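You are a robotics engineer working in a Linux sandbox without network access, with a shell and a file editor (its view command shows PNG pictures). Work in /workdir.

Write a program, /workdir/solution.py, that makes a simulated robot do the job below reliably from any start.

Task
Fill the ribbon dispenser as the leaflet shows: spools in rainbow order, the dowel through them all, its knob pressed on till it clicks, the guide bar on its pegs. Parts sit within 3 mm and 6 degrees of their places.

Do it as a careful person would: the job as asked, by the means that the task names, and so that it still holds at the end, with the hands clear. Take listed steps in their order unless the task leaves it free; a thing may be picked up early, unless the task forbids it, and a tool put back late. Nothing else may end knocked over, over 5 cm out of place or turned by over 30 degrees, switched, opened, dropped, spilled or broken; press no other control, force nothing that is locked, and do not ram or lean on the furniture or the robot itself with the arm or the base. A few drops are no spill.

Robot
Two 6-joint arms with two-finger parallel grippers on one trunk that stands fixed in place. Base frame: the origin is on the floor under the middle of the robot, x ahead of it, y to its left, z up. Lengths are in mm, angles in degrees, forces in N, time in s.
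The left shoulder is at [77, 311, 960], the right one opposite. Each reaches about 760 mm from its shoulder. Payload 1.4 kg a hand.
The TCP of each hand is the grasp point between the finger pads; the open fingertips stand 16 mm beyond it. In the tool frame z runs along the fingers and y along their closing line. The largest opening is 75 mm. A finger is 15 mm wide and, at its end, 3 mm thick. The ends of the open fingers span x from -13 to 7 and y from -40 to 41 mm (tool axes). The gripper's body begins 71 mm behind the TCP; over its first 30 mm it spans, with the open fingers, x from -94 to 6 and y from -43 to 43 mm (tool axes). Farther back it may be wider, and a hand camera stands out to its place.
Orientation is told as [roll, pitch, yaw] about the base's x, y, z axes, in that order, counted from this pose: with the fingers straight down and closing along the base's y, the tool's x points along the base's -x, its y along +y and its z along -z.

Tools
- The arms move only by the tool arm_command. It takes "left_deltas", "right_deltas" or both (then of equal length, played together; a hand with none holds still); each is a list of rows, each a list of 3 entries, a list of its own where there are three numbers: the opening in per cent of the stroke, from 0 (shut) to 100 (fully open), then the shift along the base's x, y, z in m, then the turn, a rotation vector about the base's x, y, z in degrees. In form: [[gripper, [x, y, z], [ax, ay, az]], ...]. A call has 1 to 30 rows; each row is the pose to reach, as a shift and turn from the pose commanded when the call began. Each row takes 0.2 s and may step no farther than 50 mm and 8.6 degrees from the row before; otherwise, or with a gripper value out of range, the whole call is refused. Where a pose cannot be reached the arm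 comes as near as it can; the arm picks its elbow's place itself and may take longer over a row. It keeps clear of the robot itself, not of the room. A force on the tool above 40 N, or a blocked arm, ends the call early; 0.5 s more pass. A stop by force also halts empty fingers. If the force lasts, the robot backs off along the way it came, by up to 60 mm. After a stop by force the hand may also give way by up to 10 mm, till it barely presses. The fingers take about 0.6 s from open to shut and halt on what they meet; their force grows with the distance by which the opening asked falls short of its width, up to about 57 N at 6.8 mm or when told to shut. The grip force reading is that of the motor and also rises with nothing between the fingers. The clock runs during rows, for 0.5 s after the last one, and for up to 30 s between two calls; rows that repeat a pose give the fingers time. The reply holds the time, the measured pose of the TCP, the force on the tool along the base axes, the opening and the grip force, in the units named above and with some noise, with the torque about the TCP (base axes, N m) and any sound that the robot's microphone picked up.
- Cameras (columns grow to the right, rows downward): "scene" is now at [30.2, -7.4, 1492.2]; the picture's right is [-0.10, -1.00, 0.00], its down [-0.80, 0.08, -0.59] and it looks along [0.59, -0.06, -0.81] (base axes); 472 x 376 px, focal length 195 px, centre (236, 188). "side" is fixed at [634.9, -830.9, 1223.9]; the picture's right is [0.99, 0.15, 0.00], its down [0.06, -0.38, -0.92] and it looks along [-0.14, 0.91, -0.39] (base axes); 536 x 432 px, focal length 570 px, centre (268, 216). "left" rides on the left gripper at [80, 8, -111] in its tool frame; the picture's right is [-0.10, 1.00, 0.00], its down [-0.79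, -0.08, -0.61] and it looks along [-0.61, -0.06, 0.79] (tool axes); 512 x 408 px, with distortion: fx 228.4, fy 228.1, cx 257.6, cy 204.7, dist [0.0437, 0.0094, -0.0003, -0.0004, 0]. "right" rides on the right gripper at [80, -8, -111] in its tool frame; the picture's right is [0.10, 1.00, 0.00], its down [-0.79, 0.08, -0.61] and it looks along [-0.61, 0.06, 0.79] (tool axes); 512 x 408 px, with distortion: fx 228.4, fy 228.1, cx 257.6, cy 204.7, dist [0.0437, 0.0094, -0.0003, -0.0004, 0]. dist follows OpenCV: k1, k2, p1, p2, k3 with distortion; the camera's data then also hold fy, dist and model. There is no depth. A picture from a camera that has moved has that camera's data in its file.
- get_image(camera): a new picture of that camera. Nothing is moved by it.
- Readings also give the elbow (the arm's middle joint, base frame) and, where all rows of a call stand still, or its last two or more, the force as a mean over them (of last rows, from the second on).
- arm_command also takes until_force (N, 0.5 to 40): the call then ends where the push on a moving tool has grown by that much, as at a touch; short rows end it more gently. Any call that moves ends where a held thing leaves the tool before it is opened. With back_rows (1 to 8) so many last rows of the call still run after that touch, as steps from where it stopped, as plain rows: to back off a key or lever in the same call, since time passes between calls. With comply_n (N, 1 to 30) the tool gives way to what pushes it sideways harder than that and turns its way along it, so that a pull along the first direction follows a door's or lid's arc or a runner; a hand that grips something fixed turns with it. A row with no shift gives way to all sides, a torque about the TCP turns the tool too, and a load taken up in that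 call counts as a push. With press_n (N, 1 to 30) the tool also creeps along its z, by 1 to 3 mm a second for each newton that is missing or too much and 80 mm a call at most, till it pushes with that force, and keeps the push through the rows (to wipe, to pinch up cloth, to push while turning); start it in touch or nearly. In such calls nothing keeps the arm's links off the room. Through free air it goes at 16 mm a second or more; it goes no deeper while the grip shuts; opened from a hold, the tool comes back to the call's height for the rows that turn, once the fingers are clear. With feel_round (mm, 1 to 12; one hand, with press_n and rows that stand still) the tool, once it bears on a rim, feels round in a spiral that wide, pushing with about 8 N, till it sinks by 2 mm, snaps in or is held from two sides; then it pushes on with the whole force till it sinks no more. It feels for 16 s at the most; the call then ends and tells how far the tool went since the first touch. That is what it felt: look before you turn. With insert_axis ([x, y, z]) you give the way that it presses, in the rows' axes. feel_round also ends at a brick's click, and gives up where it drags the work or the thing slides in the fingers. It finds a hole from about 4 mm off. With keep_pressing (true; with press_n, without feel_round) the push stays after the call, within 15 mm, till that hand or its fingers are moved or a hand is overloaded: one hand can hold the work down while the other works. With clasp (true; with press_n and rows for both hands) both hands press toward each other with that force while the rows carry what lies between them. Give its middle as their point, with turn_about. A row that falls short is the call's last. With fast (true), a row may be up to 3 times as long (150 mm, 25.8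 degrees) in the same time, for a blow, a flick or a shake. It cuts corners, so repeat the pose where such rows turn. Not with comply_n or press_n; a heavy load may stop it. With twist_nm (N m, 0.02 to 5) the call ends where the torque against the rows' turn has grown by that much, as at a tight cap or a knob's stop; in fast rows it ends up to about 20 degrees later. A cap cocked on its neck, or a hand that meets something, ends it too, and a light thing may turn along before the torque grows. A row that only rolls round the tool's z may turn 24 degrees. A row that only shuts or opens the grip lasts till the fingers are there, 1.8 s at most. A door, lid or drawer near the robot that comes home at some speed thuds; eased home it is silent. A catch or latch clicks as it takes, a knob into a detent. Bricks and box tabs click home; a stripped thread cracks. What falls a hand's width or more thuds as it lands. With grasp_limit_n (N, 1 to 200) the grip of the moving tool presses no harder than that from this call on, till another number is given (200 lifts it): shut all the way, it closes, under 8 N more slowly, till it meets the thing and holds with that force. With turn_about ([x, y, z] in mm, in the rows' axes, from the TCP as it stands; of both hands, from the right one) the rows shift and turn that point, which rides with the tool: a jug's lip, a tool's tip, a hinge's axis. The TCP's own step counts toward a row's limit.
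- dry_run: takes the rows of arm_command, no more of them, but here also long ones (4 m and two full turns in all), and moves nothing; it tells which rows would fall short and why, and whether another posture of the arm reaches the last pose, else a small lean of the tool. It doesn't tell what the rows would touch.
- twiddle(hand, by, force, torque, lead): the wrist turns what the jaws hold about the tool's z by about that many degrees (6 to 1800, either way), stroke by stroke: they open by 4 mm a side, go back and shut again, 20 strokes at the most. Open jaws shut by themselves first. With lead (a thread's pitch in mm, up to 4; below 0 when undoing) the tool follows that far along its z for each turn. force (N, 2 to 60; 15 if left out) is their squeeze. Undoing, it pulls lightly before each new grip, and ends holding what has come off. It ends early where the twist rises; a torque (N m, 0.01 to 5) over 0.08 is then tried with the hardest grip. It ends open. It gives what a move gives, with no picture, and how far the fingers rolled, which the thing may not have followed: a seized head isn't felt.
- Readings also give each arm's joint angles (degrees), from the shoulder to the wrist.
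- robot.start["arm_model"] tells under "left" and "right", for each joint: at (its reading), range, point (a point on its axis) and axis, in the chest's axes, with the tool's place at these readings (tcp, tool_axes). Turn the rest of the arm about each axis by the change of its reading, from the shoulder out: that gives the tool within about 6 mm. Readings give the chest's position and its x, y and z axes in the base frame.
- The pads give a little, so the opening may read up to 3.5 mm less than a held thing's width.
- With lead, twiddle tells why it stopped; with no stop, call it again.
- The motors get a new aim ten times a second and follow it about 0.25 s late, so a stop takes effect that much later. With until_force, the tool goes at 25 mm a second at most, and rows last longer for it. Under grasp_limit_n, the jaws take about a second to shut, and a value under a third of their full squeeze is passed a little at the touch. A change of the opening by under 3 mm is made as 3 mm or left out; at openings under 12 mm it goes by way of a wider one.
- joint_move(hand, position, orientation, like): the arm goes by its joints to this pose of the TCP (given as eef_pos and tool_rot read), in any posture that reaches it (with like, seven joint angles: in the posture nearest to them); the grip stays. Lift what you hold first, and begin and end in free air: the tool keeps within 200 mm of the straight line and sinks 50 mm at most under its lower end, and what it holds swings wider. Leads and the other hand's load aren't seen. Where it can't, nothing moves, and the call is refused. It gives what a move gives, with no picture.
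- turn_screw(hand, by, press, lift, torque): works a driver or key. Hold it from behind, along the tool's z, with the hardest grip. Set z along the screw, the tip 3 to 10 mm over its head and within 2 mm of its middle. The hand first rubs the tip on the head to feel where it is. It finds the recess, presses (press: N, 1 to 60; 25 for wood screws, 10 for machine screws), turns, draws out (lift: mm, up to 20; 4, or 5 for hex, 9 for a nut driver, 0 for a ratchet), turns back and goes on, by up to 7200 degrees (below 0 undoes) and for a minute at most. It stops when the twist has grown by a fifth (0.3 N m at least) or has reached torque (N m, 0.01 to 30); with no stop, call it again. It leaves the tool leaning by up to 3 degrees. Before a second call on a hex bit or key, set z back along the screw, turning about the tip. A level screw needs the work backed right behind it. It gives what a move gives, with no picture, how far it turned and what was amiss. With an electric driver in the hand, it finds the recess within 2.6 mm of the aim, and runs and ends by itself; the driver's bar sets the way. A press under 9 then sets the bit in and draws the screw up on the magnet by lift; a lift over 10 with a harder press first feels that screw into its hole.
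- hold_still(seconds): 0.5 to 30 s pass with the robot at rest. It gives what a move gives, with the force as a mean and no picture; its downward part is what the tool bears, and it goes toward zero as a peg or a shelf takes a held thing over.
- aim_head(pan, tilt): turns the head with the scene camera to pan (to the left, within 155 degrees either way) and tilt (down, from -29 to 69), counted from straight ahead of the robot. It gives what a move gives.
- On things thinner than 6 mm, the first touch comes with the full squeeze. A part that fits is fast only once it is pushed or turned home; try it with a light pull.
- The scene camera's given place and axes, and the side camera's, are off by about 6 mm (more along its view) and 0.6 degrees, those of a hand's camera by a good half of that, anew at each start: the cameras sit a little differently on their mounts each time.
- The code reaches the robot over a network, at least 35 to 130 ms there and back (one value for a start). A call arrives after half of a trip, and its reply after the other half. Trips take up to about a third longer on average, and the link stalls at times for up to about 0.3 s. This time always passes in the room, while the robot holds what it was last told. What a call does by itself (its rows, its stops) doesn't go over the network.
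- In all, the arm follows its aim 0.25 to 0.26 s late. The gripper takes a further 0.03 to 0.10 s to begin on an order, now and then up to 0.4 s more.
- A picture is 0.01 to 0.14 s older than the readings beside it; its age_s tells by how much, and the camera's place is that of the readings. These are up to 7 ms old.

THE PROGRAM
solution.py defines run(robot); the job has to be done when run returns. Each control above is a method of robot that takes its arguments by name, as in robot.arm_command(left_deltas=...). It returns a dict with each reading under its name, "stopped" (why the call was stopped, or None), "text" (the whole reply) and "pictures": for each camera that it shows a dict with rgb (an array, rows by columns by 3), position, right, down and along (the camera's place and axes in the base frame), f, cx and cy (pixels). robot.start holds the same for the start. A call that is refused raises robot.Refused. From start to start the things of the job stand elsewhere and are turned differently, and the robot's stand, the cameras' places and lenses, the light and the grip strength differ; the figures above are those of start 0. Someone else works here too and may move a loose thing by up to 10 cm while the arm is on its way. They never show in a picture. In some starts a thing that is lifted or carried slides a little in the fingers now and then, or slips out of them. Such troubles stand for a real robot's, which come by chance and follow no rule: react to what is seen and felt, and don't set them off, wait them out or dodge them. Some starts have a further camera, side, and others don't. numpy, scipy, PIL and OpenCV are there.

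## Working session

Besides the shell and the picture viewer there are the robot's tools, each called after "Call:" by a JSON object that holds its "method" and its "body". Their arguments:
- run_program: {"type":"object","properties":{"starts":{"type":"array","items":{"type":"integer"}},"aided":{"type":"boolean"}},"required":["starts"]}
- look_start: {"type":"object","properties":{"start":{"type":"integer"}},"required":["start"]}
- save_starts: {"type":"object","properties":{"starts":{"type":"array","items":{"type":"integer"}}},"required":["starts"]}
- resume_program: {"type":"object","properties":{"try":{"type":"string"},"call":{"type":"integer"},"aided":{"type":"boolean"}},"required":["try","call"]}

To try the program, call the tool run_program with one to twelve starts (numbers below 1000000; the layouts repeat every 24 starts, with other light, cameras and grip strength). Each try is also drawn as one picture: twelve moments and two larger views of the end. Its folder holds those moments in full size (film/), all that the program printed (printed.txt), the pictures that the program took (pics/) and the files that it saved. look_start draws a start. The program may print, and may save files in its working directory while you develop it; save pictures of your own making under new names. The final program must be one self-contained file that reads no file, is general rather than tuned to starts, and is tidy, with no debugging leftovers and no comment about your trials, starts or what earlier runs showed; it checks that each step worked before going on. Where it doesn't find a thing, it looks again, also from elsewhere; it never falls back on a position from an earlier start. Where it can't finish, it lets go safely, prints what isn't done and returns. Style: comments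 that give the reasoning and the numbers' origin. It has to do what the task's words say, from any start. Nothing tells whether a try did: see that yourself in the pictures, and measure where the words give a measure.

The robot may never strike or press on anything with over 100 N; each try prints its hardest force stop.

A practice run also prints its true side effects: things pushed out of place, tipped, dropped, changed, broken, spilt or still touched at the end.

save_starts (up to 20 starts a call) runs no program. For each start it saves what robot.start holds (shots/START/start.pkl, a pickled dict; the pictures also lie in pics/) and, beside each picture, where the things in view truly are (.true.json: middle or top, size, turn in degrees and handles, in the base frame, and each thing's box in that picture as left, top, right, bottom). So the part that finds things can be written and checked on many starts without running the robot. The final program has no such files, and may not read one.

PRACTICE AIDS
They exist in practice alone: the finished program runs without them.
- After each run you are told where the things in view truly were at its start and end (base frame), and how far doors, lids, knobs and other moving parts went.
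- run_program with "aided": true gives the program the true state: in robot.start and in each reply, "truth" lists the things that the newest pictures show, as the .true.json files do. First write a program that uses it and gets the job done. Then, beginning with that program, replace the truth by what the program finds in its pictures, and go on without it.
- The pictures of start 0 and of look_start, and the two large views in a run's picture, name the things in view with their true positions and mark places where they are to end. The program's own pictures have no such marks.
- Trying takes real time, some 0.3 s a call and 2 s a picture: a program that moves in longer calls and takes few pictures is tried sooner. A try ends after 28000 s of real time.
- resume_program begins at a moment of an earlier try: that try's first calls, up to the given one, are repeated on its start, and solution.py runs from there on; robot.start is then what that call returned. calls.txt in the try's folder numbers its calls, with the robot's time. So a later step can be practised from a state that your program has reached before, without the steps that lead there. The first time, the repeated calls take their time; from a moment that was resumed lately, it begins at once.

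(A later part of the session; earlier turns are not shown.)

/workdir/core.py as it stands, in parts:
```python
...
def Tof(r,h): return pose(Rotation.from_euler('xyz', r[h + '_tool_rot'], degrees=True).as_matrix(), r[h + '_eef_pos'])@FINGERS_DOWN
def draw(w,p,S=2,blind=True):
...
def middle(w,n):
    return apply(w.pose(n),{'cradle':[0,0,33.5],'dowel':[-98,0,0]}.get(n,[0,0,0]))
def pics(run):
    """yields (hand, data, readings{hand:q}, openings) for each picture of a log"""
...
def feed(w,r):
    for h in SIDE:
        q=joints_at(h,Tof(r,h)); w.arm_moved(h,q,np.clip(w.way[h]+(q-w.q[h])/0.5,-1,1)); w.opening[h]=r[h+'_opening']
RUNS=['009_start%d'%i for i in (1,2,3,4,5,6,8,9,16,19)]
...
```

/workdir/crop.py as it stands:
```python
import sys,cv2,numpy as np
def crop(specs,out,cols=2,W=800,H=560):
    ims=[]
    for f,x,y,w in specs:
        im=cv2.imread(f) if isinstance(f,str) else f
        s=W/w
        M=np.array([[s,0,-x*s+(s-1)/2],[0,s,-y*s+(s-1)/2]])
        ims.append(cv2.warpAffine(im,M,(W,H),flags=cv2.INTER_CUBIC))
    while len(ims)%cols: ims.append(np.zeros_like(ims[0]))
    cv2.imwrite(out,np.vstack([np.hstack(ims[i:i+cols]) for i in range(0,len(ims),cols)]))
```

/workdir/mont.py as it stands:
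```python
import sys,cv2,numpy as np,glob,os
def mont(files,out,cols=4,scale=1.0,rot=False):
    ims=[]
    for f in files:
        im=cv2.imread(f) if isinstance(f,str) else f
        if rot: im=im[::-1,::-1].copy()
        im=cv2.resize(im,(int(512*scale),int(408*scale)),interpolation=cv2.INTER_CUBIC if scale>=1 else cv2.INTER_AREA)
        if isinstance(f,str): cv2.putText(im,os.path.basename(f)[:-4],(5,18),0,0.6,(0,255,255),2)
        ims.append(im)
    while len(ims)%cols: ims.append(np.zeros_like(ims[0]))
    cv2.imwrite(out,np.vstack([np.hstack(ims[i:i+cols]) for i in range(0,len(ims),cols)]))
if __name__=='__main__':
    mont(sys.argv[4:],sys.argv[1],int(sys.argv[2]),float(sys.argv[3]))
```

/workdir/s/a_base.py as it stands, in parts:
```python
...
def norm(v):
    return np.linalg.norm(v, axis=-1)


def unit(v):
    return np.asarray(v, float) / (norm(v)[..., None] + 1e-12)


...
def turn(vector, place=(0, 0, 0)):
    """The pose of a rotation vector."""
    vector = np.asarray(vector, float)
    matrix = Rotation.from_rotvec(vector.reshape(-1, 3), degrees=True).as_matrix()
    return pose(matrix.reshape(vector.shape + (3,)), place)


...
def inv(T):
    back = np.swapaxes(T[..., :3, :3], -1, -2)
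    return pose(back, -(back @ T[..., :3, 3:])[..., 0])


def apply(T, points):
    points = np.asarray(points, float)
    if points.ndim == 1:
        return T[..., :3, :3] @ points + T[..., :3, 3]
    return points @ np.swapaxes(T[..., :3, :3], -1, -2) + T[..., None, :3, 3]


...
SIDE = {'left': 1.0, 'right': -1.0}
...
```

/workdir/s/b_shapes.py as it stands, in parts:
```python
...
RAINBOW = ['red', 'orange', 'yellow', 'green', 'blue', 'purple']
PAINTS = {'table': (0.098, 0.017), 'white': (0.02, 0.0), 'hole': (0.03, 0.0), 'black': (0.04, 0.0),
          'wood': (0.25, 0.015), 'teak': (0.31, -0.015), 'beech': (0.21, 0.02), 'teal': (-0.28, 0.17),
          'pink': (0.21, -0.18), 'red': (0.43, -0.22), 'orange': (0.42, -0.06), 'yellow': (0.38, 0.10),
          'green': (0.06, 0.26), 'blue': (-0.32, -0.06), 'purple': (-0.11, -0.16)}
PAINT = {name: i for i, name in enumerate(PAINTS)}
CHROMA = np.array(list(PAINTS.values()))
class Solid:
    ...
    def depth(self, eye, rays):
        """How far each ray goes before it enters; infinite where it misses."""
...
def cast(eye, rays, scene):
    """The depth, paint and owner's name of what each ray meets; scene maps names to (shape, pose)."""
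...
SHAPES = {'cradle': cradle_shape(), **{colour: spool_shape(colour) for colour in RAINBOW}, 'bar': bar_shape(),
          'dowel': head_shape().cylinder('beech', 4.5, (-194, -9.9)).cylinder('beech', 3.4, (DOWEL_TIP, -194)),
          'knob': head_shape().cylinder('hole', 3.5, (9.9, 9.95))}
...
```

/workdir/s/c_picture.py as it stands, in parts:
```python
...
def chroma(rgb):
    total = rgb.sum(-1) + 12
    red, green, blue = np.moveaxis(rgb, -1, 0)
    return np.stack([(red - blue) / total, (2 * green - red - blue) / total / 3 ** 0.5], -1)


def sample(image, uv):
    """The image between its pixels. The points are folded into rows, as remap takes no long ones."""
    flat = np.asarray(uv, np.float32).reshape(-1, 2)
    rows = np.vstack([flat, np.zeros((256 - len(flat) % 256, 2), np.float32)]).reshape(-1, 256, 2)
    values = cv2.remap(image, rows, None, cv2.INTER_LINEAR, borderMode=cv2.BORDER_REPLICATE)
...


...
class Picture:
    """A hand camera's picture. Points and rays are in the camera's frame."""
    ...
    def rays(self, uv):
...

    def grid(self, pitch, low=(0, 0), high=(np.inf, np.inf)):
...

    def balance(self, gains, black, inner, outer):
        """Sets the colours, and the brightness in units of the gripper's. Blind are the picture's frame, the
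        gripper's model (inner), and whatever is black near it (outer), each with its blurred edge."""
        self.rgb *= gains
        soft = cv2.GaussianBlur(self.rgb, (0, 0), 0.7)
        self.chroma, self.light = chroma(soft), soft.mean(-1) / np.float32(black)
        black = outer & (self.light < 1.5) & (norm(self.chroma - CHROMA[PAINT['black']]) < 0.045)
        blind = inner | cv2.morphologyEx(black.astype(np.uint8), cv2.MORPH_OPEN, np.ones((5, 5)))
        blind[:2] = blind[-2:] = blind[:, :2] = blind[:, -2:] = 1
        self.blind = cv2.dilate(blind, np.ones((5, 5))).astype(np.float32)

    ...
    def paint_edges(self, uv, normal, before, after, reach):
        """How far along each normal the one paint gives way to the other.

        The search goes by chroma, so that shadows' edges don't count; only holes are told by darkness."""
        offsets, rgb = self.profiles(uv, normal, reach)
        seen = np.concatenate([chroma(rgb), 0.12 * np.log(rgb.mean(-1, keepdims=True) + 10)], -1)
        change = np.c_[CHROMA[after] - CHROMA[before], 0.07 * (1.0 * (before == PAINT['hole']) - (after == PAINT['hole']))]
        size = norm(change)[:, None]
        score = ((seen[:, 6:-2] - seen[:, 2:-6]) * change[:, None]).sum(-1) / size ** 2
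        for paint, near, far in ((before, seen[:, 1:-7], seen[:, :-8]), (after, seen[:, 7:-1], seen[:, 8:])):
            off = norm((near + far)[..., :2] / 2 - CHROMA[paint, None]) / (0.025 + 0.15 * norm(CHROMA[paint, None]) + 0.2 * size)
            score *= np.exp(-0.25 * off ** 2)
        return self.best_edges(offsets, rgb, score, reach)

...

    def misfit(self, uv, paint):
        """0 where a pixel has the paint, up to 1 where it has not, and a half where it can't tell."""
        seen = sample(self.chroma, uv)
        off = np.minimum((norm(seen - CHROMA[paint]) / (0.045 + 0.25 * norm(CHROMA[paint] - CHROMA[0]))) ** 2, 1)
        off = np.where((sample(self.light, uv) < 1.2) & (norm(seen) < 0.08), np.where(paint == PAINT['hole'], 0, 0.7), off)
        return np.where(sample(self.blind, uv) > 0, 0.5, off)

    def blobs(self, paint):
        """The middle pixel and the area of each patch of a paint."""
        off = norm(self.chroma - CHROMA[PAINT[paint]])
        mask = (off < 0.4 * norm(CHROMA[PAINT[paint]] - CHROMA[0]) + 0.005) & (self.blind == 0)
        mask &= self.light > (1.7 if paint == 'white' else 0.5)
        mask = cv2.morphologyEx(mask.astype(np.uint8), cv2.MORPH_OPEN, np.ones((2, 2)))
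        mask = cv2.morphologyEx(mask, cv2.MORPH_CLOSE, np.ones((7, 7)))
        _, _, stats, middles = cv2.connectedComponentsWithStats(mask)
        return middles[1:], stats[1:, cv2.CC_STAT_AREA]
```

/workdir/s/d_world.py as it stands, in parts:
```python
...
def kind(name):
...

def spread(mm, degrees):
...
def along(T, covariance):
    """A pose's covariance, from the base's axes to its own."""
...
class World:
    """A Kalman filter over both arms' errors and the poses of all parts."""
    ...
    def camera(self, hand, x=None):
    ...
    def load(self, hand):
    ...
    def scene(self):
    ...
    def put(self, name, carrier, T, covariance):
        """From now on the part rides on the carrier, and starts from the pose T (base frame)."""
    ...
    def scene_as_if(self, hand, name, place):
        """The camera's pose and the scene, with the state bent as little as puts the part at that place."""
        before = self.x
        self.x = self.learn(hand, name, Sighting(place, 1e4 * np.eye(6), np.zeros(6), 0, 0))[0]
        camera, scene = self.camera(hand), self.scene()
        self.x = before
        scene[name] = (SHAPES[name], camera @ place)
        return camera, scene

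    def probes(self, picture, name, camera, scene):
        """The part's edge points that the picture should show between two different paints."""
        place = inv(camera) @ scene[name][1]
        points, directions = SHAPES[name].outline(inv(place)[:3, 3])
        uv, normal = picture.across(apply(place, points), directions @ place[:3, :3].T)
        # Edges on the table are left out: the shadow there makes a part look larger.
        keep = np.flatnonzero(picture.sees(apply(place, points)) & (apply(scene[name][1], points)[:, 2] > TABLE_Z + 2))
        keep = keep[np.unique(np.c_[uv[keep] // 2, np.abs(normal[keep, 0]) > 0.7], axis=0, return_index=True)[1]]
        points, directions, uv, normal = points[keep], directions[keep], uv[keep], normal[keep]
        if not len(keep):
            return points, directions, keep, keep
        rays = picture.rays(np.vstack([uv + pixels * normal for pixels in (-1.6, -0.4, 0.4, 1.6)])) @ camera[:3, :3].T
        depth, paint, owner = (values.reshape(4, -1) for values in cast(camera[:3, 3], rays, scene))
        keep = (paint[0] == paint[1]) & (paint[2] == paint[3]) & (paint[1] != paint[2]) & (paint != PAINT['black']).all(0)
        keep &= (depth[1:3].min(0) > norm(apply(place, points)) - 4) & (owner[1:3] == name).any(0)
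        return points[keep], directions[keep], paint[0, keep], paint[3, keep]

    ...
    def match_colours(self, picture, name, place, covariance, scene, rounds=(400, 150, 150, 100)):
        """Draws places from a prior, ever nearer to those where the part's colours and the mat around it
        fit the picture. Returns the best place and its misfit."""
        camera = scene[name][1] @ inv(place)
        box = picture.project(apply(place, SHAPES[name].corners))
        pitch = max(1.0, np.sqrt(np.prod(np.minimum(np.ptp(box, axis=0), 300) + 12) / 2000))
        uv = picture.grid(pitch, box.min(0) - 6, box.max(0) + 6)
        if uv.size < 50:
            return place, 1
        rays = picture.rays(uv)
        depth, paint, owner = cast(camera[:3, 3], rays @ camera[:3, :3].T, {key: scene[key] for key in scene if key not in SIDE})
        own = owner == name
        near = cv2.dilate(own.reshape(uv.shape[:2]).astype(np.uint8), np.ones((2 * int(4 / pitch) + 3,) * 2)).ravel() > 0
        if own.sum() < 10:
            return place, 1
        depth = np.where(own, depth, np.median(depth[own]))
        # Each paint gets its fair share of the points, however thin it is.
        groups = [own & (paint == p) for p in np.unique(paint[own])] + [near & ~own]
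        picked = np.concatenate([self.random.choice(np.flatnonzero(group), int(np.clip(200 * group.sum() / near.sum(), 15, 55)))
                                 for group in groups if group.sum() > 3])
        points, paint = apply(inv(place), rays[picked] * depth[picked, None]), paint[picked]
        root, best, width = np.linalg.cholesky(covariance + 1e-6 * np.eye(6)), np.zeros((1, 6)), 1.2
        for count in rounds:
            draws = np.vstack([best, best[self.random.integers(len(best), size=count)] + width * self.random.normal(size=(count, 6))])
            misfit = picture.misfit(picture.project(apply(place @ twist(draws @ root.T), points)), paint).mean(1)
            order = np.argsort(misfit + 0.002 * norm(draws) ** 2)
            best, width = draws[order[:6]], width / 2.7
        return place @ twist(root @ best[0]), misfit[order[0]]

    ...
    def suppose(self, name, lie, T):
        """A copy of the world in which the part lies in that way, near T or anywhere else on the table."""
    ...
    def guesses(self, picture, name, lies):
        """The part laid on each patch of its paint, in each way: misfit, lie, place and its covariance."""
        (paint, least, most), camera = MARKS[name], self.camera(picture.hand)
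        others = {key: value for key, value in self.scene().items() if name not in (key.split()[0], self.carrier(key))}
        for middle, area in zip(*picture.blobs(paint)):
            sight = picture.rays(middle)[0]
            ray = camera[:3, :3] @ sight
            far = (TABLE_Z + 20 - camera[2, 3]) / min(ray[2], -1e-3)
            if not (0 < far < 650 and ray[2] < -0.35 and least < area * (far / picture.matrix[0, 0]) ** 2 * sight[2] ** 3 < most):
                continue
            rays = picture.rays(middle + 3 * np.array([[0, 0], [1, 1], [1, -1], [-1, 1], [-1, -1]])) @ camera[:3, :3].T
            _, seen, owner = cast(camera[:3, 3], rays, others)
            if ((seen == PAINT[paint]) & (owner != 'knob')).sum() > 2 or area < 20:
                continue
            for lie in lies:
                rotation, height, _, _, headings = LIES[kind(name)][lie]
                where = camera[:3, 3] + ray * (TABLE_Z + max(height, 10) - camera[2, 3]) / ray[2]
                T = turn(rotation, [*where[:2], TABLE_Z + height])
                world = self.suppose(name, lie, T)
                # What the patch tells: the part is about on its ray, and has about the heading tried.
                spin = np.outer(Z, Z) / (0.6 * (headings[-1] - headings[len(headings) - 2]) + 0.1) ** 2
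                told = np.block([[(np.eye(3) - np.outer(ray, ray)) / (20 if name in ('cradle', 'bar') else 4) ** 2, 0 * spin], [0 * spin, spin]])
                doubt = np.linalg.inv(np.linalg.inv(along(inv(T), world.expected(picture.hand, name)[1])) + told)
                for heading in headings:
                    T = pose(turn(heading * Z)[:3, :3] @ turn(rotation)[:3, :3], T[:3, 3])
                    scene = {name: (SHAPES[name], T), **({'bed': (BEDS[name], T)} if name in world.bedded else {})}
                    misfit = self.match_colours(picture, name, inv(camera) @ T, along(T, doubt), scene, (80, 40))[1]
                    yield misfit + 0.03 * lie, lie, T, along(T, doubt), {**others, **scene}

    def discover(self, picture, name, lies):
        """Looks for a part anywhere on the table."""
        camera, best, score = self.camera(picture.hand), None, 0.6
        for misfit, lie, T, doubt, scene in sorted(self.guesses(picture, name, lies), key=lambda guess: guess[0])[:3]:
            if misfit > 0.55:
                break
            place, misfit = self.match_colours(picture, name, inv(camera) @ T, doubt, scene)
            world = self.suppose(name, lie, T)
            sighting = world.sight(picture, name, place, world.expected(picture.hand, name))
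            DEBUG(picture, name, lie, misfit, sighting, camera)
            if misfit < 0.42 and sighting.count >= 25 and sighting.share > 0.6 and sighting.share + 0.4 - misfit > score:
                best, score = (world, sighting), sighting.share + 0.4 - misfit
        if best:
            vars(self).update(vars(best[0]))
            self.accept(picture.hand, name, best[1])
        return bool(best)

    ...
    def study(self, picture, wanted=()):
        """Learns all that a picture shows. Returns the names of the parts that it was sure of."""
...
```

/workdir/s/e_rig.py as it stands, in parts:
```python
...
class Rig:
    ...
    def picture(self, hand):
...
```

View /workdir/pics/g.png

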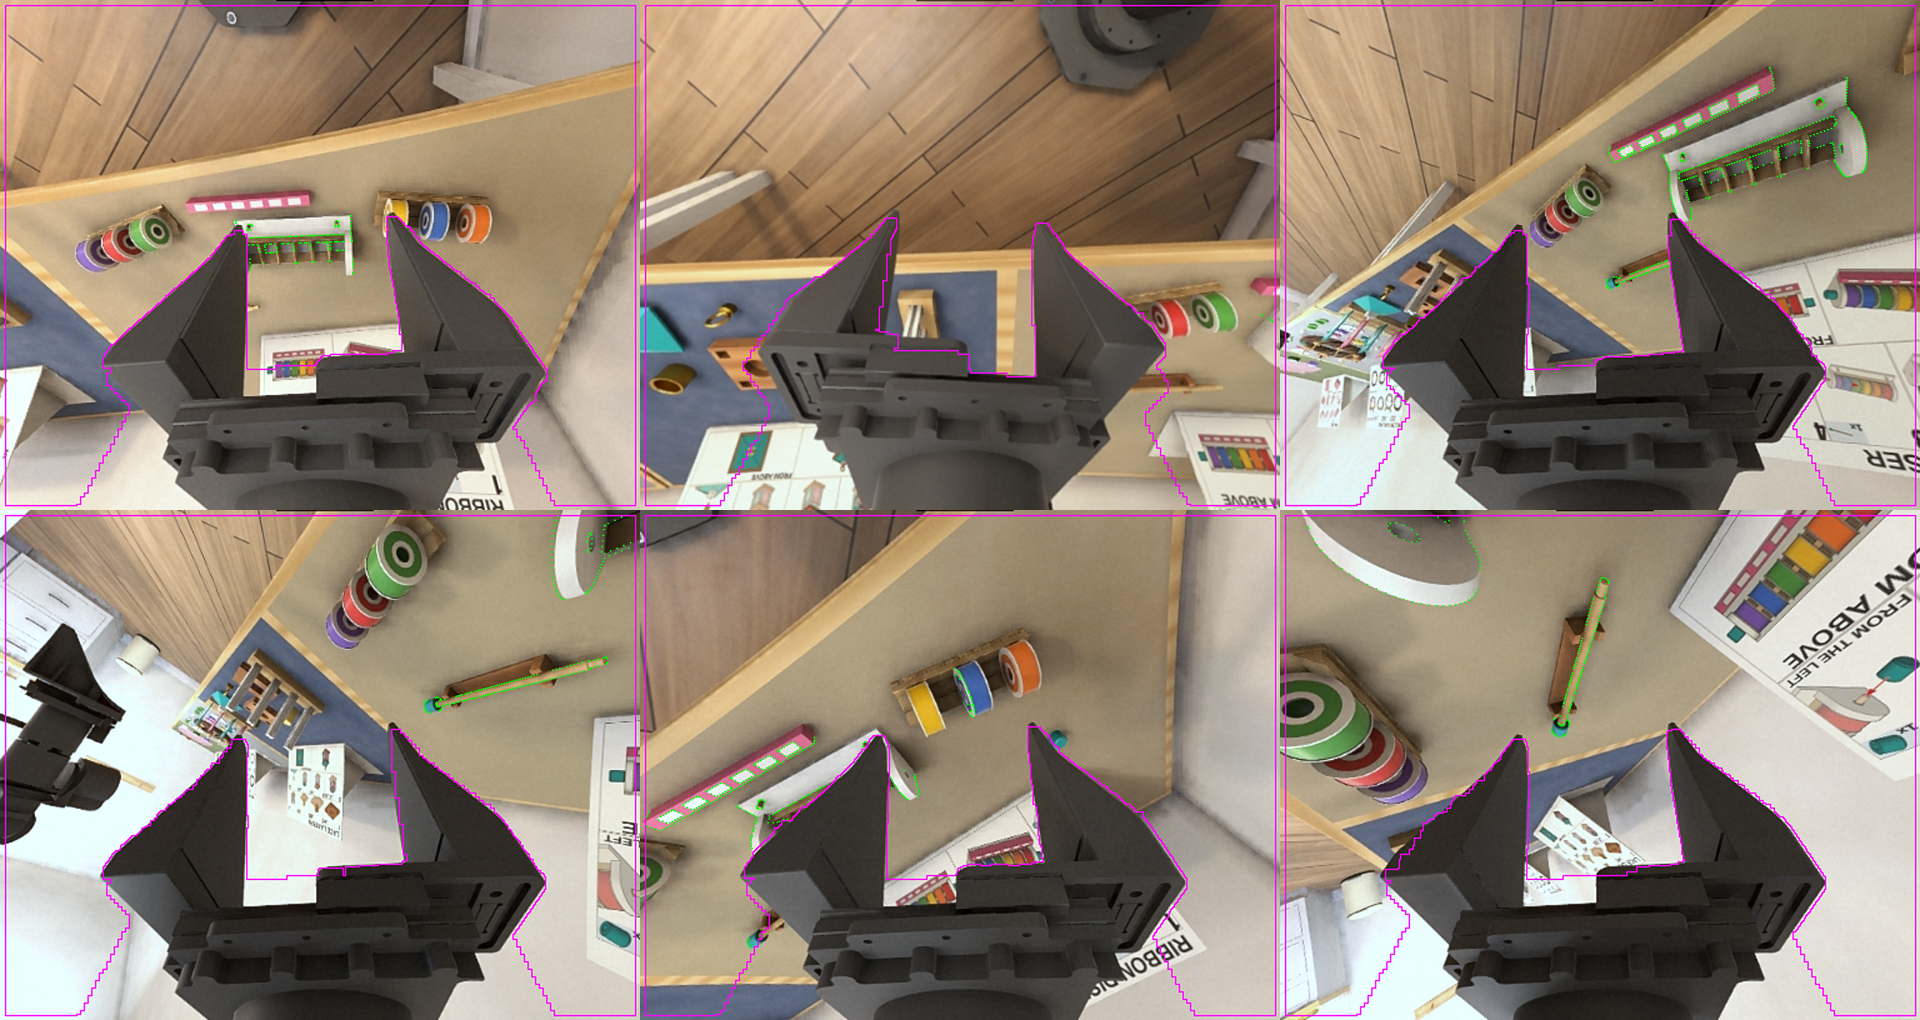

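```bash
cd /workdir && python3 - <<'E'
s=open('s/d_world.py').read()
a=s.index("        # Each paint gets its fair share"); b=s.index("        root, best, width =")
s=s[:a]+'''        # The lens blurs neighbouring paints into each other, so there the colour is less certain.
        crisp = CHROMA[paint].reshape(*uv.shape[:2], 2)
        mixed, squares = (cv2.GaussianBlur(values, (0, 0), max(1.1 / pitch, 0.5)).reshape(-1, 2) for values in (crisp, crisp ** 2))
        leeway = 0.045 + 0.25 * norm(mixed - CHROMA[0]) + 0.5 * np.sqrt(np.abs(squares - mixed ** 2).sum(1))
        groups = [own & (paint == p) for p in np.unique(paint[own])] + [near & ~own]
        picked = np.concatenate([self.random.choice(np.flatnonzero(group), int(np.clip(250 * group.sum() / near.sum(), 10, 70)))
                                 for group in groups if group.sum() > 3])
        points = apply(inv(place), rays[picked] * depth[picked, None])
'''+s[b:]
s=s.replace("points)), paint).mean(1)","points)), mixed[picked], leeway[picked]).mean(1)")
s=s.replace("        leeway = 0.045","        room = 0.045").replace("leeway[picked]","room[picked]")
s=s.replace("""        keep = (paint[0] == paint[1]) & (paint[2] == paint[3]) & (paint[1] != paint[2]) & (paint != PAINT['black']).all(0)
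""","""        steps = norm(np.diff(CHROMA[paint], axis=0))
        keep = (steps[[0, 2]].max(0) < 0.35 * steps[1]) & (paint != PAINT['black']).all(0)
""")
s=s.replace("return points[keep], directions[keep], paint[0, keep], paint[3, keep]","return points[keep], directions[keep], paint[1, keep], paint[2, keep]")
s=s.replace("sighting.count >= 25 and sighting.share > 0.6","sighting.count >= (14 if name == 'knob' else 25) and sighting.share > 0.6")
open('s/d_world.py','w').write(s)
s=open('s/c_picture.py').read()
a=s.index("    def misfit("); b=s.index("    def blobs(")
s=s[:a]+'''    def misfit(self, uv, expected, room):
        """0 where a pixel has the expected chroma, up to 1 where it has not, and a half where it can't tell."""
        seen, hidden = np.split(sample(np.dstack([self.chroma, self.blind]), uv), [2], -1)
        return np.where(hidden[..., 0] > 0, 0.5, np.minimum(((seen - expected) ** 2).sum(-1) / room ** 2, 1))

'''+s[b:]
open('s/c_picture.py','w').write(s)
E
python3 t.py 0 6 -v
```

```text
009_start1
      cradle 0 mis 0.26 share 0.67 n 164 off [ 7. -1. -9.]
      cradle 0 mis 0.26 share 0.66 n 168 off [ 6. -1. -8.]
      cradle 0 mis 0.38 share 0.08 n 264 off [-214.  315.    6.]
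      red 0 mis 0.38 share 0.86 n 84 off [-28. 526.  11.]
      red 0 mis 0.52 share 0.58 n 85 off [-32.  -1.  -2.]
      red 0 mis 0.44 share 0.86 n 81 off [-28. 526.  11.]
      orange 0 mis 0.40 share 0.00 n 2 off [28.  1. -1.]
      orange 0 mis 0.42 share 0.00 n 4 off [26. -0.  1.]
      orange 0 mis 0.34 share 0.00 n 7 off [28.  5. -1.]
      yellow 0 mis 0.33 share 0.00 n 5 off [11.  2. -3.]
      yellow 0 mis 0.40 share 0.00 n 63 off [ 2.  4. -1.]
      yellow 0 mis 0.43 share 0.00 n 46 off [ 2.  4. -1.]
      green 0 mis 0.37 share 0.78 n 79 off [-22.  -8.   1.]
      green 0 mis 0.33 share 0.78 n 80 off [-21.  -8.   1.]
      green 0 mis 0.52 share 0.24 n 87 off [-24. -12.   0.]
      blue 0 mis 0.20 share 0.72 n 58 off [20. -3.  1.]
      blue 0 mis 0.27 share 0.72 n 60 off [20. -3.  2.]
      blue 0 mis 0.32 share 0.69 n 59 off [19. -3.  2.]
      purple 0 mis 0.53 share 0.20 n 64 off [-15. -37.   1.]
      purple 0 mis 0.55 share 0.33 n 57 off [-15. -35.  -3.]
      purple 0 mis 0.51 share 0.22 n 50 off [-19. -26.  -1.]
      bar 0 mis 0.21 share 0.77 n 87 off [-4. -5.  0.]
      bar 0 mis 0.32 share 0.61 n 89 off [-5. 23.  1.]
      bar 0 mis 0.20 share 0.79 n 84 off [-4. -5.  0.]
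0 l 6.6s cradle:9 red:520 green:18 blue:18 bar:6
1 r 0.7s cradle:8 green:3
      orange 0 mis 0.35 share 0.92 n 71 off [  38. -531.    0.]
      orange 0 mis 0.45 share 0.93 n 68 off [  39. -531.    0.]
      purple 0 mis 0.42 share 0.41 n 29 off [ -3. -25.  -0.]
      purple 0 mis 0.47 share 0.20 n 44 off [  0. -39.  -0.]
      purple 0 mis 0.45 share 0.18 n 45 off [  0. -38.  -1.]
      dowel 0 mis 0.24 share 0.73 n 64 off [ -3. -17.  -1.]
      dowel 0 mis 0.23 share 0.76 n 63 off [ -3. -17.  -1.]
      dowel 0 mis 0.20 share 0.80 n 61 off [ -3. -17.  -1.]
      knob 0 mis 0.14 share 0.00 n 6 off [ 109. -612.   -1.]
2 l 2.9s cradle:10 orange:532 green:12 bar:7 dowel:17
      purple 0 mis 0.45 share 0.23 n 62 off [ -3. -34.   0.]
      purple 0 mis 0.44 share 0.25 n 64 off [ -2. -34.  -1.]
      purple 0 mis 0.47 share 0.22 n 54 off [ -3. -31.  -1.]
3 l 1.6s orange:533 green:14 dowel:17
      yellow 0 mis 0.14 share 1.00 n 23 off [  8. -17.  -5.]
      yellow 0 mis 0.21 share 1.00 n 21 off [  8. -17.  -4.]
      yellow 0 mis 0.27 share 1.00 n 22 off [  8. -17.  -4.]
      knob 0 mis 0.16 share 0.00 n 9 off [ 13. -21.  -0.]
4 l 1.4s cradle:19 red:508 green:21 blue:17 bar:17
5 l 1.1s cradle:16 orange:538 green:19 dowel:24
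missing ['yellow', 'purple', 'knob'] [array([ 3.39,  0.96,  0.49, -0.61,  0.08,  0.  ]), array([-0.23,  0.25, -3.82,  0.11,  0.01, -0.01])]
```

```bash
cd /workdir && cat >> core.py <<'E'
def truth_world(P,tr):
    w=World({h:Tof(P[0][2],h) for h in SIDE})
    for n,t in tr.items():
        c=np.array(t['centre']); yaw=t['yaw']
        if n=='cradle': T=turn(yaw*Z,[*c[:2],740])
        elif n=='bar': T=turn(yaw*Z,c)
        elif n=='knob': T=turn(90*Y,c)
        elif n=='dowel': continue
        else:
            a,b=('green','red') if n in('green','red','purple') else ('blue','yellow')
            d=np.array(tr[a]['centre'])-tr[b]['centre']; T=turn(np.degrees(np.arctan2(d[1],d[0]))*Z,c)
        w.put(n,'table',T,along(T,spread([0.5,0.5,0.3],[.3,.3,1])))
        if n in RAINBOW: w.bedded.add(n)
    return w
E
cat > t2.py <<'E'
from core import *
data={}
for run in RUNS[int(sys.argv[1])::2]:
    P,tr=pics(run); w=truth_world(P,tr); line_=[]
    for h,d,r in P:
        feed(w,r); p=Picture(h,d); seen=w.study(p); line_.append(len(seen))
        cam=w.camera(h); uv=p.grid(1); sc=w.scene()
        dep,paint,own=cast(cam[:3,3],p.rays(uv)@cam[:3,:3].T,{k:v for k,v in sc.items() if k!=h}); paint=paint.reshape(uv.shape[:2]); own=own.reshape(paint.shape)
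        for n in seen:
            for pa in np.unique(paint[(own==n)|(own==n+' bed')]):
                m=cv2.erode((((own==n)|(own==n+' bed'))&(paint==pa)).astype(np.uint8),np.ones((3,3)))&(p.blind==0)
                if m.sum()>8: data.setdefault(list(PAINTS)[pa],[]).append(np.c_[p.chroma[m>0],p.light[m>0]][np.random.randint(m.sum(),size=40)])
    print(run,line_)
pickle.dump(data,open(f'/tmp/paint{sys.argv[1]}.pkl','wb'))
E
(python3 t2.py 0 & python3 t2.py 1; wait); cat > t3.py <<'E'
from core import *
im=np.full((900,1300,3),255,np.uint8)
cols={'white':(150,150,150),'hole':(0,0,0),'wood':(30,90,140),'teak':(20,40,100),'beech':(120,190,220),'teal':(160,160,0),'pink':(200,100,255),'red':(0,0,255),'orange':(0,130,255),'yellow':(0,220,230),'green':(0,170,0),'blue':(255,50,0),'purple':(200,0,140)}
D=[pickle.load(open(f'/tmp/paint{i}.pkl','rb')) for i in (0,1)]
f=lambda c:(int(550+c[0]*1000),int(450-c[1]*1000))
for n in cols:
    a=np.vstack([x for d in D for x in d.get(n,[])]); print(n,len(a)//40,np.median(a,0).round(3),np.percentile(a,[10,90],axis=0).T.round(2).tolist(),PAINTS[n])
    for c in a[:1500]: cv2.circle(im,f(c),1,cols[n],-1)
for n,c in PAINTS.items(): cv2.circle(im,f(c),7,(0,0,0),2)
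cv2.imwrite('pics/g.png',im)
E
python3 t3.py
```

```text
009_start2 [4, 2, 5, 6, 3, 5, 3, 3, 3, 1, 6, 6, 6, 4]
009_start4 [5, 2, 5, 5, 6, 3, 6, 3, 4]
009_start6 [8, 0, 6, 4, 6, 4, 4, 5, 5, 3, 6, 5, 4, 5]
009_start9 [7, 2, 6, 5, 5, 1, 6, 4, 5, 3, 4, 6, 6, 4]
009_start19 [8, 2, 6, 5, 7, 4, 5, 2, 3, 5, 7, 1, 4, 4]
009_start1 [8, 2, 6, 5, 6, 5, 8, 6, 4, 5, 3, 5, 5, 5]
009_start3 [6, 6, 6, 5, 7, 1, 4, 5, 1, 5, 5, 6, 9, 7]
009_start5 [7, 2, 7, 5, 4, 4, 8, 6, 3, 3, 4, 3, 3, 3]
009_start8 [4, 3, 7, 6, 9, 1, 6, 9, 7, 9, 5, 8, 9, 9]
009_start16 [4, 3, 7, 4, 4, 0, 6, 4, 5, 4, 3, 6, 5, 4]
white 515 [0.05 0.   2.79] [[0.0, 0.09], [-0.01, 0.02], [1.86, 4.27]] (0.02, 0.0)
hole 39 [0.05 0.01 1.84] [[0.02, 0.07], [0.0, 0.01], [1.29, 2.4]] (0.03, 0.0)
wood 427 [0.19 0.01 1.5 ] [[0.15, 0.23], [0.01, 0.02], [0.87, 2.29]] (0.25, 0.015)
teak 66 [ 0.26 -0.02  1.5 ] [[0.21, 0.3], [-0.02, -0.0], [0.89, 1.98]] (0.31, -0.015)
beech 67 [0.18 0.02 2.74] [[0.15, 0.21], [0.01, 0.02], [2.01, 3.49]] (0.21, 0.02)
teal 77 [-0.23  0.14  2.01] [[-0.27, -0.11], [0.11, 0.17], [1.11, 2.85]] (-0.28, 0.17)
pink 90 [ 0.19 -0.16  2.16] [[0.13, 0.23], [-0.18, -0.13], [1.45, 3.17]] (0.21, -0.18)
red 69 [ 0.37 -0.18  1.82] [[0.27, 0.46], [-0.23, -0.13], [0.83, 2.75]] (0.43, -0.22)
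orange 45 [ 0.42 -0.06  1.86] [[0.32, 0.46], [-0.07, -0.05], [1.15, 2.33]] (0.42, -0.06)
yellow 58 [0.37 0.1  2.26] [[0.27, 0.43], [0.06, 0.12], [1.52, 2.88]] (0.38, 0.1)
green 83 [0.07 0.22 1.59] [[0.04, 0.11], [0.15, 0.26], [0.92, 2.55]] (0.06, 0.26)
blue 50 [-0.28 -0.06  1.73] [[-0.32, -0.18], [-0.07, -0.04], [0.98, 2.26]] (-0.32, -0.06)
purple 49 [-0.08 -0.14  2.29] [[-0.12, 0.0], [-0.16, -0.1], [0.99, 3.34]] (-0.11, -0.16)
```

View /workdir/pics/g.png

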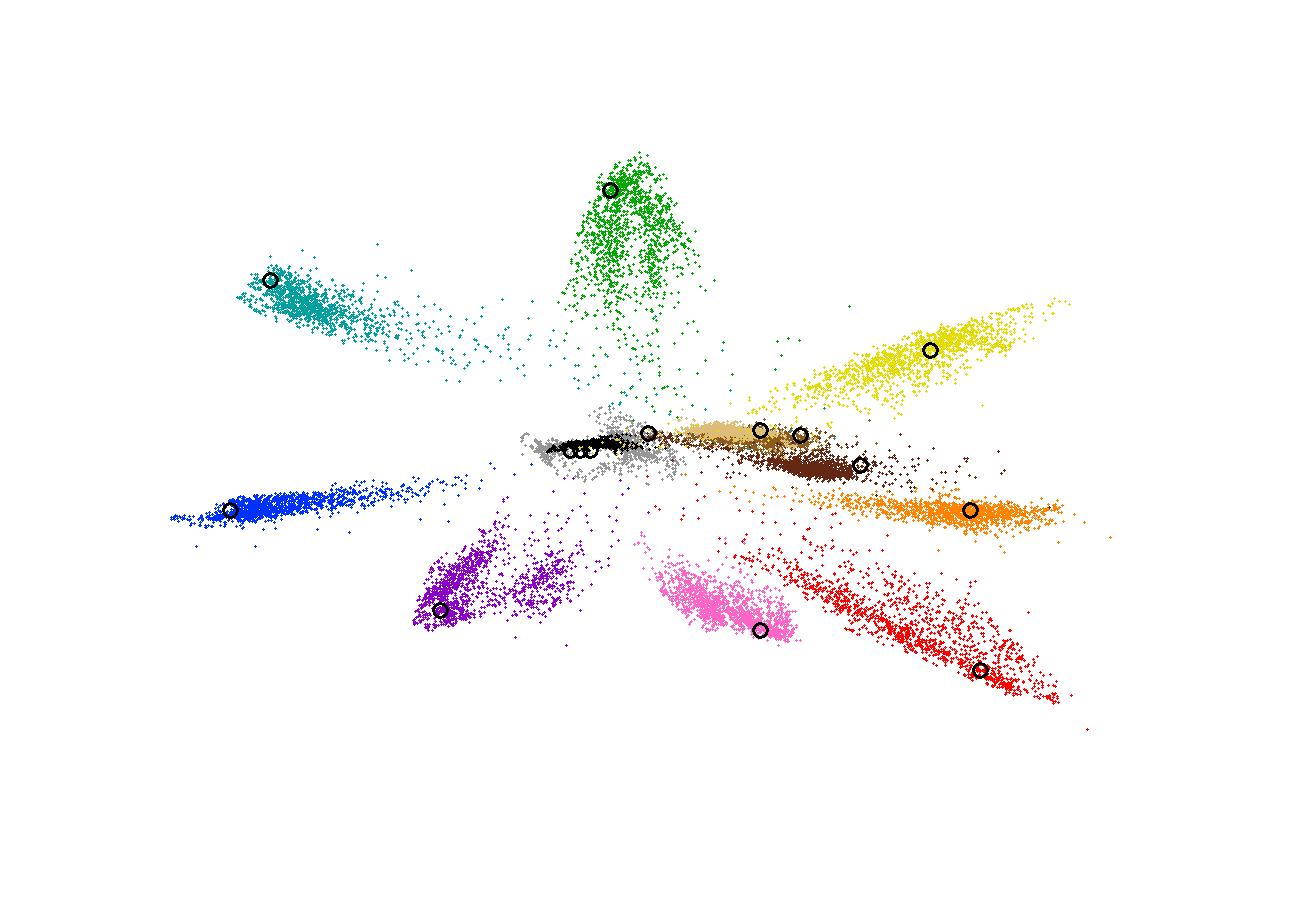

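```bash
cd /workdir && python3 - <<'E'
s=open('s/b_shapes.py').read()
a=s.index("PAINTS = {"); b=s.index("PAINT = {")
s=s[:a]+'''PAINTS = {'table': (0.1, 0.03), 'white': (0.035, 0), 'hole': (0.04, 0), 'black': (0.04, 0), 'wood': (0.2, 0.025),
          'teak': (0.26, -0.03), 'beech': (0.185, 0.035), 'teal': (-0.23, 0.245), 'pink': (0.19, -0.275),
          'red': (0.38, -0.32), 'orange': (0.41, -0.1), 'yellow': (0.37, 0.175), 'green': (0.07, 0.38),
          'blue': (-0.28, -0.1), 'purple': (-0.08, -0.245)}
'''+s[b:]
open('s/b_shapes.py','w').write(s)
s=open('s/c_picture.py').read()
s=s.replace("""    return np.stack([(red - blue) / total, (2 * green - red - blue) / total / 3 ** 0.5], -1)
""","""    return np.stack([(red - blue) / total, (2 * green - red - blue) / total], -1)


def unlike(seen, expected, room=0):
    \"\"\"Below 1 where a chroma may be the expected one. Shade and gloss pale a colour, but hardly turn its hue.\"\"\"
    colour, off = expected - CHROMA[PAINT['black']], seen - expected
    paler = (off * unit(colour)).sum(-1) ** 2
    hue = (off ** 2).sum(-1) - paler
    return paler / (0.042 + 0.33 * norm(colour) + room) ** 2 + hue / (0.042 + 0.09 * norm(colour) + room) ** 2
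""")
s=s.replace("""            off = norm((near + far)[..., :2] / 2 - CHROMA[paint, None]) / (0.025 + 0.15 * norm(CHROMA[paint, None]) + 0.2 * size)
            score *= np.exp(-0.25 * off ** 2)""","""            score *= np.exp(-0.35 * unlike((near + far)[..., :2] / 2, CHROMA[paint, None], 0.15 * size))""")
s=s.replace("np.minimum(((seen - expected) ** 2).sum(-1) / room ** 2, 1)","np.minimum(unlike(seen, expected, room), 1)")
s=s.replace("""        off = norm(self.chroma - CHROMA[PAINT[paint]])
        mask = (off < 0.4 * norm(CHROMA[PAINT[paint]] - CHROMA[0]) + 0.005) & (self.blind == 0)
""","""        mask = (unlike(self.chroma, CHROMA[PAINT[paint]]) < (0.7 if paint == 'white' else 1.2)) & (self.blind == 0)
""")
s=s.replace("(self.light < 1.5) & (norm(self.chroma - CHROMA[PAINT['black']]) < 0.045)","(self.light < 1.6) & (norm(self.chroma - CHROMA[PAINT['black']]) < 0.05)")
open('s/c_picture.py','w').write(s)
s=open('s/d_world.py').read()
s=s.replace("room = 0.045 + 0.25 * norm(mixed - CHROMA[0]) + 0.5 * np.sqrt","room = 0.4 * np.sqrt")
open('s/d_world.py','w').write(s)
E
python3 t.py 0 9 -v
```

```text
009_start1
      cradle 0 mis 0.25 share 0.80 n 148 off [ 4. -2. -6.]
      cradle 0 mis 0.30 share 0.42 n 211 off [ 6. 28. -6.]
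      cradle 0 mis 0.21 share 0.80 n 152 off [ 4. -2. -6.]
      red 0 mis 0.52 share 0.59 n 82 off [-32. -11.   1.]
      red 0 mis 0.45 share 0.58 n 81 off [-32. -11.   1.]
      orange 0 mis 0.14 share 0.94 n 87 off [14. -4.  3.]
      orange 0 mis 0.24 share 0.94 n 87 off [14. -4.  3.]
      orange 0 mis 0.19 share 0.94 n 88 off [14. -4.  3.]
      yellow 0 mis 0.33 share 0.71 n 24 off [ 8. -8. -2.]
      yellow 0 mis 0.35 share 0.00 n 4 off [ 4. -1.  2.]
      yellow 0 mis 0.36 share 0.05 n 20 off [ 8. 16. -1.]
      green 0 mis 0.24 share 0.82 n 83 off [-26. -11.   2.]
      green 0 mis 0.32 share 0.80 n 82 off [-26. -11.   2.]
      green 0 mis 0.43 share 0.79 n 81 off [-26. -11.   2.]
      blue 0 mis 0.20 share 0.82 n 56 off [13. -8. -0.]
      blue 0 mis 0.25 share 0.81 n 54 off [13. -8.  0.]
      blue 0 mis 0.25 share 0.82 n 56 off [13. -8.  0.]
      purple 0 mis 0.55 share 0.13 n 85 off [-27. -34.   0.]
      bar 0 mis 0.24 share 0.94 n 87 off [-11.  -9.   1.]
      bar 0 mis 0.24 share 0.95 n 87 off [-11.  -9.   1.]
      bar 0 mis 0.35 share 0.96 n 89 off [-11.  -9.   1.]
0 l 4.3s cradle:13 orange:19 green:27 blue:15 bar:13
      red 0 mis 0.21 share 0.83 n 69 off [ 0.  9. -3.]
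      red 0 mis 0.30 share 0.81 n 68 off [-0.  8. -2.]
      red 0 mis 0.34 share 0.84 n 67 off [ 0.  9. -3.]
1 r 1.1s red:9 green:6
      purple 0 mis 0.49 share 0.28 n 40 off [-13. -23.   0.]
      purple 0 mis 0.43 share 0.18 n 38 off [ -8. -27.  -0.]
      purple 0 mis 0.47 share 0.23 n 57 off [ -6. -41.   0.]
      dowel 0 mis 0.23 share 0.83 n 58 off [ -2. -16.  -1.]
      dowel 0 mis 0.22 share 0.77 n 62 off [ -2. -16.  -1.]
      dowel 0 mis 0.20 share 0.81 n 58 off [ -2. -16.  -1.]
      knob 0 mis 0.10 share 0.00 n 7 off [ 111. -610.   -1.]
2 l 2.3s cradle:10 red:12 green:11 bar:7 dowel:16
      purple 0 mis 0.47 share 0.12 n 83 off [ -4. -22.   4.]
      purple 0 mis 0.43 share 0.23 n 71 off [ -9. -17.   4.]
      purple 0 mis 0.48 share 0.21 n 75 off [  5. -33.  -3.]
3 l 1.2s cradle:7 red:10 green:10 dowel:12
      yellow 0 mis 0.10 share 0.96 n 26 off [  6. -13.  -6.]
      yellow 0 mis 0.24 share 0.96 n 23 off [  9. -13.  -5.]
      yellow 0 mis 0.18 share 0.96 n 24 off [  9. -13.  -5.]
      knob 0 mis 0.20 share 0.00 n 9 off [ 10. -17.  -0.]
4 l 1.3s cradle:14 orange:14 yellow:14 green:16 blue:13 bar:12
5 l 0.9s cradle:11 red:14 green:13 dowel:18
      knob 0 mis 0.11 share 1.00 n 27 off [  9. -14.  -1.]
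6 l 1.1s cradle:10 orange:11 yellow:9 green:10 blue:9 bar:8 dowel:15 knob:14
7 l 0.7s cradle:9 orange:10 yellow:9 blue:9 bar:8 knob:14
8 r 0.6s cradle:15 orange:15 bar:13 knob:20
missing ['purple'] [array([ 3.08,  1.17,  0.4 , -0.54,  0.2 , -0.02]), array([-2.42,  3.94, -6.99, -0.41, -0.36,  0.14])]
```

```bash
cd /workdir && python3 - <<'E'
s=open('s/d_world.py').read()
s=s.replace("(20 if name in ('cradle', 'bar') else 4) ** 2","{'cradle': 25, 'bar': 20, 'spool': 9}.get(kind(name), 3) ** 2")
s=s.replace("""                    misfit = self.match_colours(picture, name, inv(camera) @ T, along(T, doubt), scene, (80, 40))[1]
                    yield misfit + 0.03 * lie, lie, T, along(T, doubt), {**others, **scene}
""","""                    place, misfit = self.match_colours(picture, name, inv(camera) @ T, along(T, doubt), {**near, **scene}, (80, 40))
                    yield misfit + 0.03 * lie, lie, T, place, along(T, doubt)
""")
s=s.replace("""                world = self.suppose(name, lie, T)
                # What""","""                world = self.suppose(name, lie, T)
                near = {key: value for key, value in others.items() if norm(value[1][:3, 3] - where) < 90 and key != 'knob'}
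                # What""")
s=s.replace("""        for misfit, lie, T, doubt, scene in sorted""","""        for misfit, lie, T, place, doubt in sorted""")
s=s.replace("""            place, misfit = self.match_colours(picture, name, inv(camera) @ T, doubt, scene)
            world = self.suppose(name, lie, T)
""","""            world = self.suppose(name, lie, T)
            for share in (0.5, 0.1):
                scene = world.scene_as_if(picture.hand, name, place)[1]
                place, misfit = self.match_colours(picture, name, place, share * doubt, scene, (150, 100, 80))
""")
s=s.replace("""        camera, best, score = self.camera(picture.hand), None, 0.6""","""        camera, best, score = self.camera(picture.hand), None, 0.6""")
s=s.replace("misfit < 0.42 and","misfit < 0.33 and").replace("if misfit > 0.55:","if misfit > 0.6:")
s=s.replace("""        camera, scene = self.camera(hand), self.scene()
        self.x = before
        scene[name] = (SHAPES[name], camera @ place)
""","""        camera, scene = self.camera(hand), self.scene()
        self.x = before
        scene[name] = (SHAPES[name], camera @ place)
""")
open('s/d_world.py','w').write(s)
E
cat > t.py <<'E'
import core
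from core import *
verbose='-v' in sys.argv
for run in [RUNS[int(a)] for a in sys.argv[1].split(',')]:
    P,tr=pics(run); w=World({h:Tof(P[0][2],h) for h in SIDE}); ims=[]; out=[run]
    def dbg(p,n,lie,mis,s,cam):
        if verbose: out.append('\n     %s %d mis %.2f share %.2f n %d off %s'%(n,lie,mis,s.share,s.count,(apply(cam@s.place,{'cradle':[0,0,33.5],'dowel':[-98,0,0]}.get(n,[0,0,0]))-tr.get(n,{'centre':0})['centre']).round()))
    core.DEBUG=dbg; t0=time.time()
    for h,d,r in P[:int(sys.argv[2])]:
        feed(w,r); p=Picture(h,d); old=set(w.parts); seen=w.study(p)
        out.append(('\n' if verbose else '')+'|%d%s %d '%(len(ims),h[0],len(seen))+' '.join('%s:%d'%(n,e) for n in seen for e in [norm(middle(w,n)-tr.get(n,{'centre':0})['centre'])] if n not in old or e>45))
        ims.append(draw(w,p))
    A=np.array([middle(w,n) for n in w.parts if n in tr]); B=np.array([tr[n]['centre'] for n in w.parts if n in tr])
    R=Rotation.align_vectors(B-B.mean(0),A-A.mean(0))[0]; res=R.apply(A-A.mean(0))-(B-B.mean(0))
    print(*out,'\n   missing',[n for n in SHAPES if n not in w.parts],'res',norm(res).round(1),'rot',R.as_rotvec(True),'%.0fs'%(time.time()-t0),[w.x[w.at[h,'mount']].round(1) for h in SIDE])
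    mont(ims[int(os.environ.get('K',0)):][:9],'pics/g.png',3,1.25)
E
sed -i '1s/.*/import sys,pickle,json,time,glob,os/' core.py
(python3 t.py 0,1,2,3,4 20 >/tmp/a & python3 t.py 5,6,7,8,9 20 > /tmp/b; wait); cat /tmp/a /tmp/b
```

```text
009_start1 |0l 5 cradle:7 blue:6 orange:10 bar:11 green:22 |1r 3 red:8 |2l 6 dowel:9 purple:10 |3l 5  |4l 6 yellow:12 |5l 5  |6l 8 knob:10 |7l 6  |8r 4  |9r 5  |10r 4  |11r 5  |12r 5  |13r 5  
   missing [] res [0.4 0.7 0.8 0.5 0.2 0.8 1.3 1.7 0.5 1.4] rot [-0.02 -0.07  1.74] 46s [array([ 3.1,  1.2,  0.4, -0.5,  0.2, -0. ]), array([-2.8,  4.2, -6.8, -0.3, -0.3, -0. ])]
009_start2 |0l 4 blue:19 yellow:20 orange:19 knob:21 |1r 2 bar:24 cradle:26 |2l 4 green:6 dowel:6 |3l 4  |4l 4  |5l 3  |6l 3  |7l 3  |8r 4 red:7 purple:8 |9r 1  |10r 6  |11r 6  |12r 6  |13r 4  
   missing [] res [0.8 1.5 1.  1.6 1.4 2.4 2.5 3.4 5.8 2.5] rot [-0.3  -0.06  0.36] 44s [array([ 0.7,  3.4, -0.4,  0.2,  0. ,  0.2]), array([ 0. ,  2.4, -4.7, -0.2, -0.4, -0.2])]
009_start3 |0l 5 cradle:3 blue:5 orange:4 bar:3 green:5 |1r 6 yellow:3 red:7 |2l 7 purple:11 |3l 5  |4l 7  |5l 1 dowel:5 |6l 4  |7l 5  |8r 1  |9r 5  |10r 5  |11r 5  |12r 9  |13r 9  
   missing ['knob'] res [0.6 0.4 0.2 0.7 0.4 0.8 0.6 1.6 2.1] rot [ 0.18 -0.12 -0.1 ] 40s [array([-1.4,  0.7, -1.2,  0.1, -0.1, -0.2]), array([-0. , -1.3,  3.1,  0. ,  0.1,  0.1])]
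009_start4 |0l 4 bar:3 yellow:6 cradle:3 knob:4 |1r 2  |2l 3 green:10 dowel:10 |3l 4 red:13 |4l 6 blue:9 orange:5 |5l 2  |6l 6  |7l 3  |8r 4 purple:7 
   missing [] res [0.8 1.1 0.3 1.3 1.2 4.6 0.9 0.4 0.1 1.7] rot [0.14 0.03 0.75] 40s [array([-0.3,  1.9,  6.3,  0. , -0.4,  0. ]), array([-1.3,  3.5, -2.1, -0.4, -0.5, -0.4])]
009_start5 |0l 4 blue:11 yellow:17 orange:10 green:25 |1r 0  |2l 5 knob:18 cradle:18 bar:17 |3l 4 red:13 |4l 5  |5l 4 purple:12 dowel:10 |6l 7  |7l 7  |8r 3  |9r 6  |10r 4  |11r 5  |12r 5  |13r 6  
   missing [] res [2.3 1.8 0.4 1.7 0.5 1.3 4.4 0.5 0.6 1.1] rot [ 0.19 -0.29  0.37] 55s [array([-0.2, -1.7, -0.7, -0.3, -0.3,  0.4]), array([ 1.3,  1. , 15.1, -0.3,  0.5, -0.3])]
009_start6 |0l 6 cradle:14 yellow:6 orange:12 green:24 dowel:514 blue:9 |1r 0  |2l 4 red:13 purple:15 |3l 3  |4l 4  |5l 3  |6l 5 dowel:502 |7l 5 dowel:503 |8r 4  |9r 4 bar:2 dowel:491 |10r 6  |11r 4  |12r 4  |13r 5  
   missing ['knob'] res [ 58.1  80.1  56.4  70.6  67.9 402.8  81.8  95.   30.2] rot [ -0.35  -1.49 -12.69] 53s [array([ 1.8,  1. , -0.8, -0.1,  0. ,  0.4]), array([ 0.7, -1.9, -1.2,  0.2,  0.1, -0.3])]
009_start8 |0l 5 cradle:3 red:7 bar:0 blue:9 knob:4 |1r 3 green:4 |2l 8 purple:4 orange:3 |3l 6 dowel:15 |4l 9 yellow:0 |5l 1  |6l 6  |7l 9  |8r 7  |9r 9  |10r 6  |11r 8  |12r 9  |13r 9  
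   missing [] res [0.5 0.6 0.6 0.4 1.2 0.8 0.5 1.4 0.8 0.7] rot [0.05 0.23 0.38] 47s [array([ 2. , -1.1,  0.9, -0.2,  0. ,  0.3]), array([ 2.1,  0.4, -1.4, -0.1,  0.4,  0.1])]
009_start9 |0l 2 knob:6 orange:5 |1r 1 green:25 |2l 5 cradle:13 yellow:11 bar:12 blue:11 |3l 5 purple:14 red:15 |4l 6  |5l 1  |6l 6  |7l 4  |8r 5 dowel:6 |9r 4  |10r 4  |11r 6  |12r 6  |13r 4  
   missing [] res [0.7 0.9 1.1 1.1 0.5 0.4 0.7 0.7 1.2 2.5] rot [ 0.21 -0.62 -0.31] 45s [array([ 1.1,  3. ,  8. , -0.8,  0.4,  0.7]), array([-0.7,  0. , -2.6, -0.4, -0. , -0.3])]
009_start16 |0l 1 knob:12 |1r 0  |2l 3 blue:15 green:5 orange:11 |3l 4 red:15 purple:14 dowel:19 |4l 3 yellow:10 |5l 1  |6l 4  |7l 3 cradle:12 |8r 6 bar:10 |9r 4  |10r 3  |11r 7  |12r 5  |13r 6  
   missing [] res [2.1 3.4 2.  4.4 2.7 2.8 5.8 1.5 1.8 1.3] rot [0.13 0.07 1.65] 75s [array([-0.9, -0.2,  0.3, -0.3,  0.3,  0.6]), array([ 1.2, -1.4,  5.6, -0.5,  0.2, -0.5])]
009_start19 |0l 7 cradle:21 yellow:24 orange:31 green:21 bar:12 blue:27 knob:16 |1r 2  |2l 5 red:3 dowel:7 |3l 5 purple:8 |4l 6  |5l 4  |6l 5  |7l 3  |8r 4  |9r 6  |10r 7  |11r 2  |12r 5  |13r 5  
   missing [] res [0.4 1.3 0.4 0.4 0.3 0.4 0.8 0.9 1.1 0.9] rot [-0.02  0.12  0.09] 28s [array([-1.3,  1.9, -7.4, -0.1,  0.2,  0.2]), array([-0.2,  4.7,  4.8, -0.4,  0.3, -0.4])]
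```

```bash
cd /workdir && K=5 python3 t.py 8 14
```

```text
009_start16 |0l 1 knob:12 |1r 0  |2l 3 blue:15 green:5 orange:11 |3l 4 red:15 dowel:19 purple:14 |4l 3 yellow:10 |5l 1  |6l 4  |7l 3 cradle:12 |8r 6 bar:10 |9r 4  |10r 3  |11r 7  |12r 5  |13r 6  
   missing [] res [2.1 3.4 2.  4.4 2.7 2.8 5.8 1.5 1.8 1.3] rot [0.13 0.07 1.65] 47s [array([-0.9, -0.2,  0.3, -0.3,  0.3,  0.6]), array([ 1.2, -1.4,  5.6, -0.5,  0.2, -0.5])]
```

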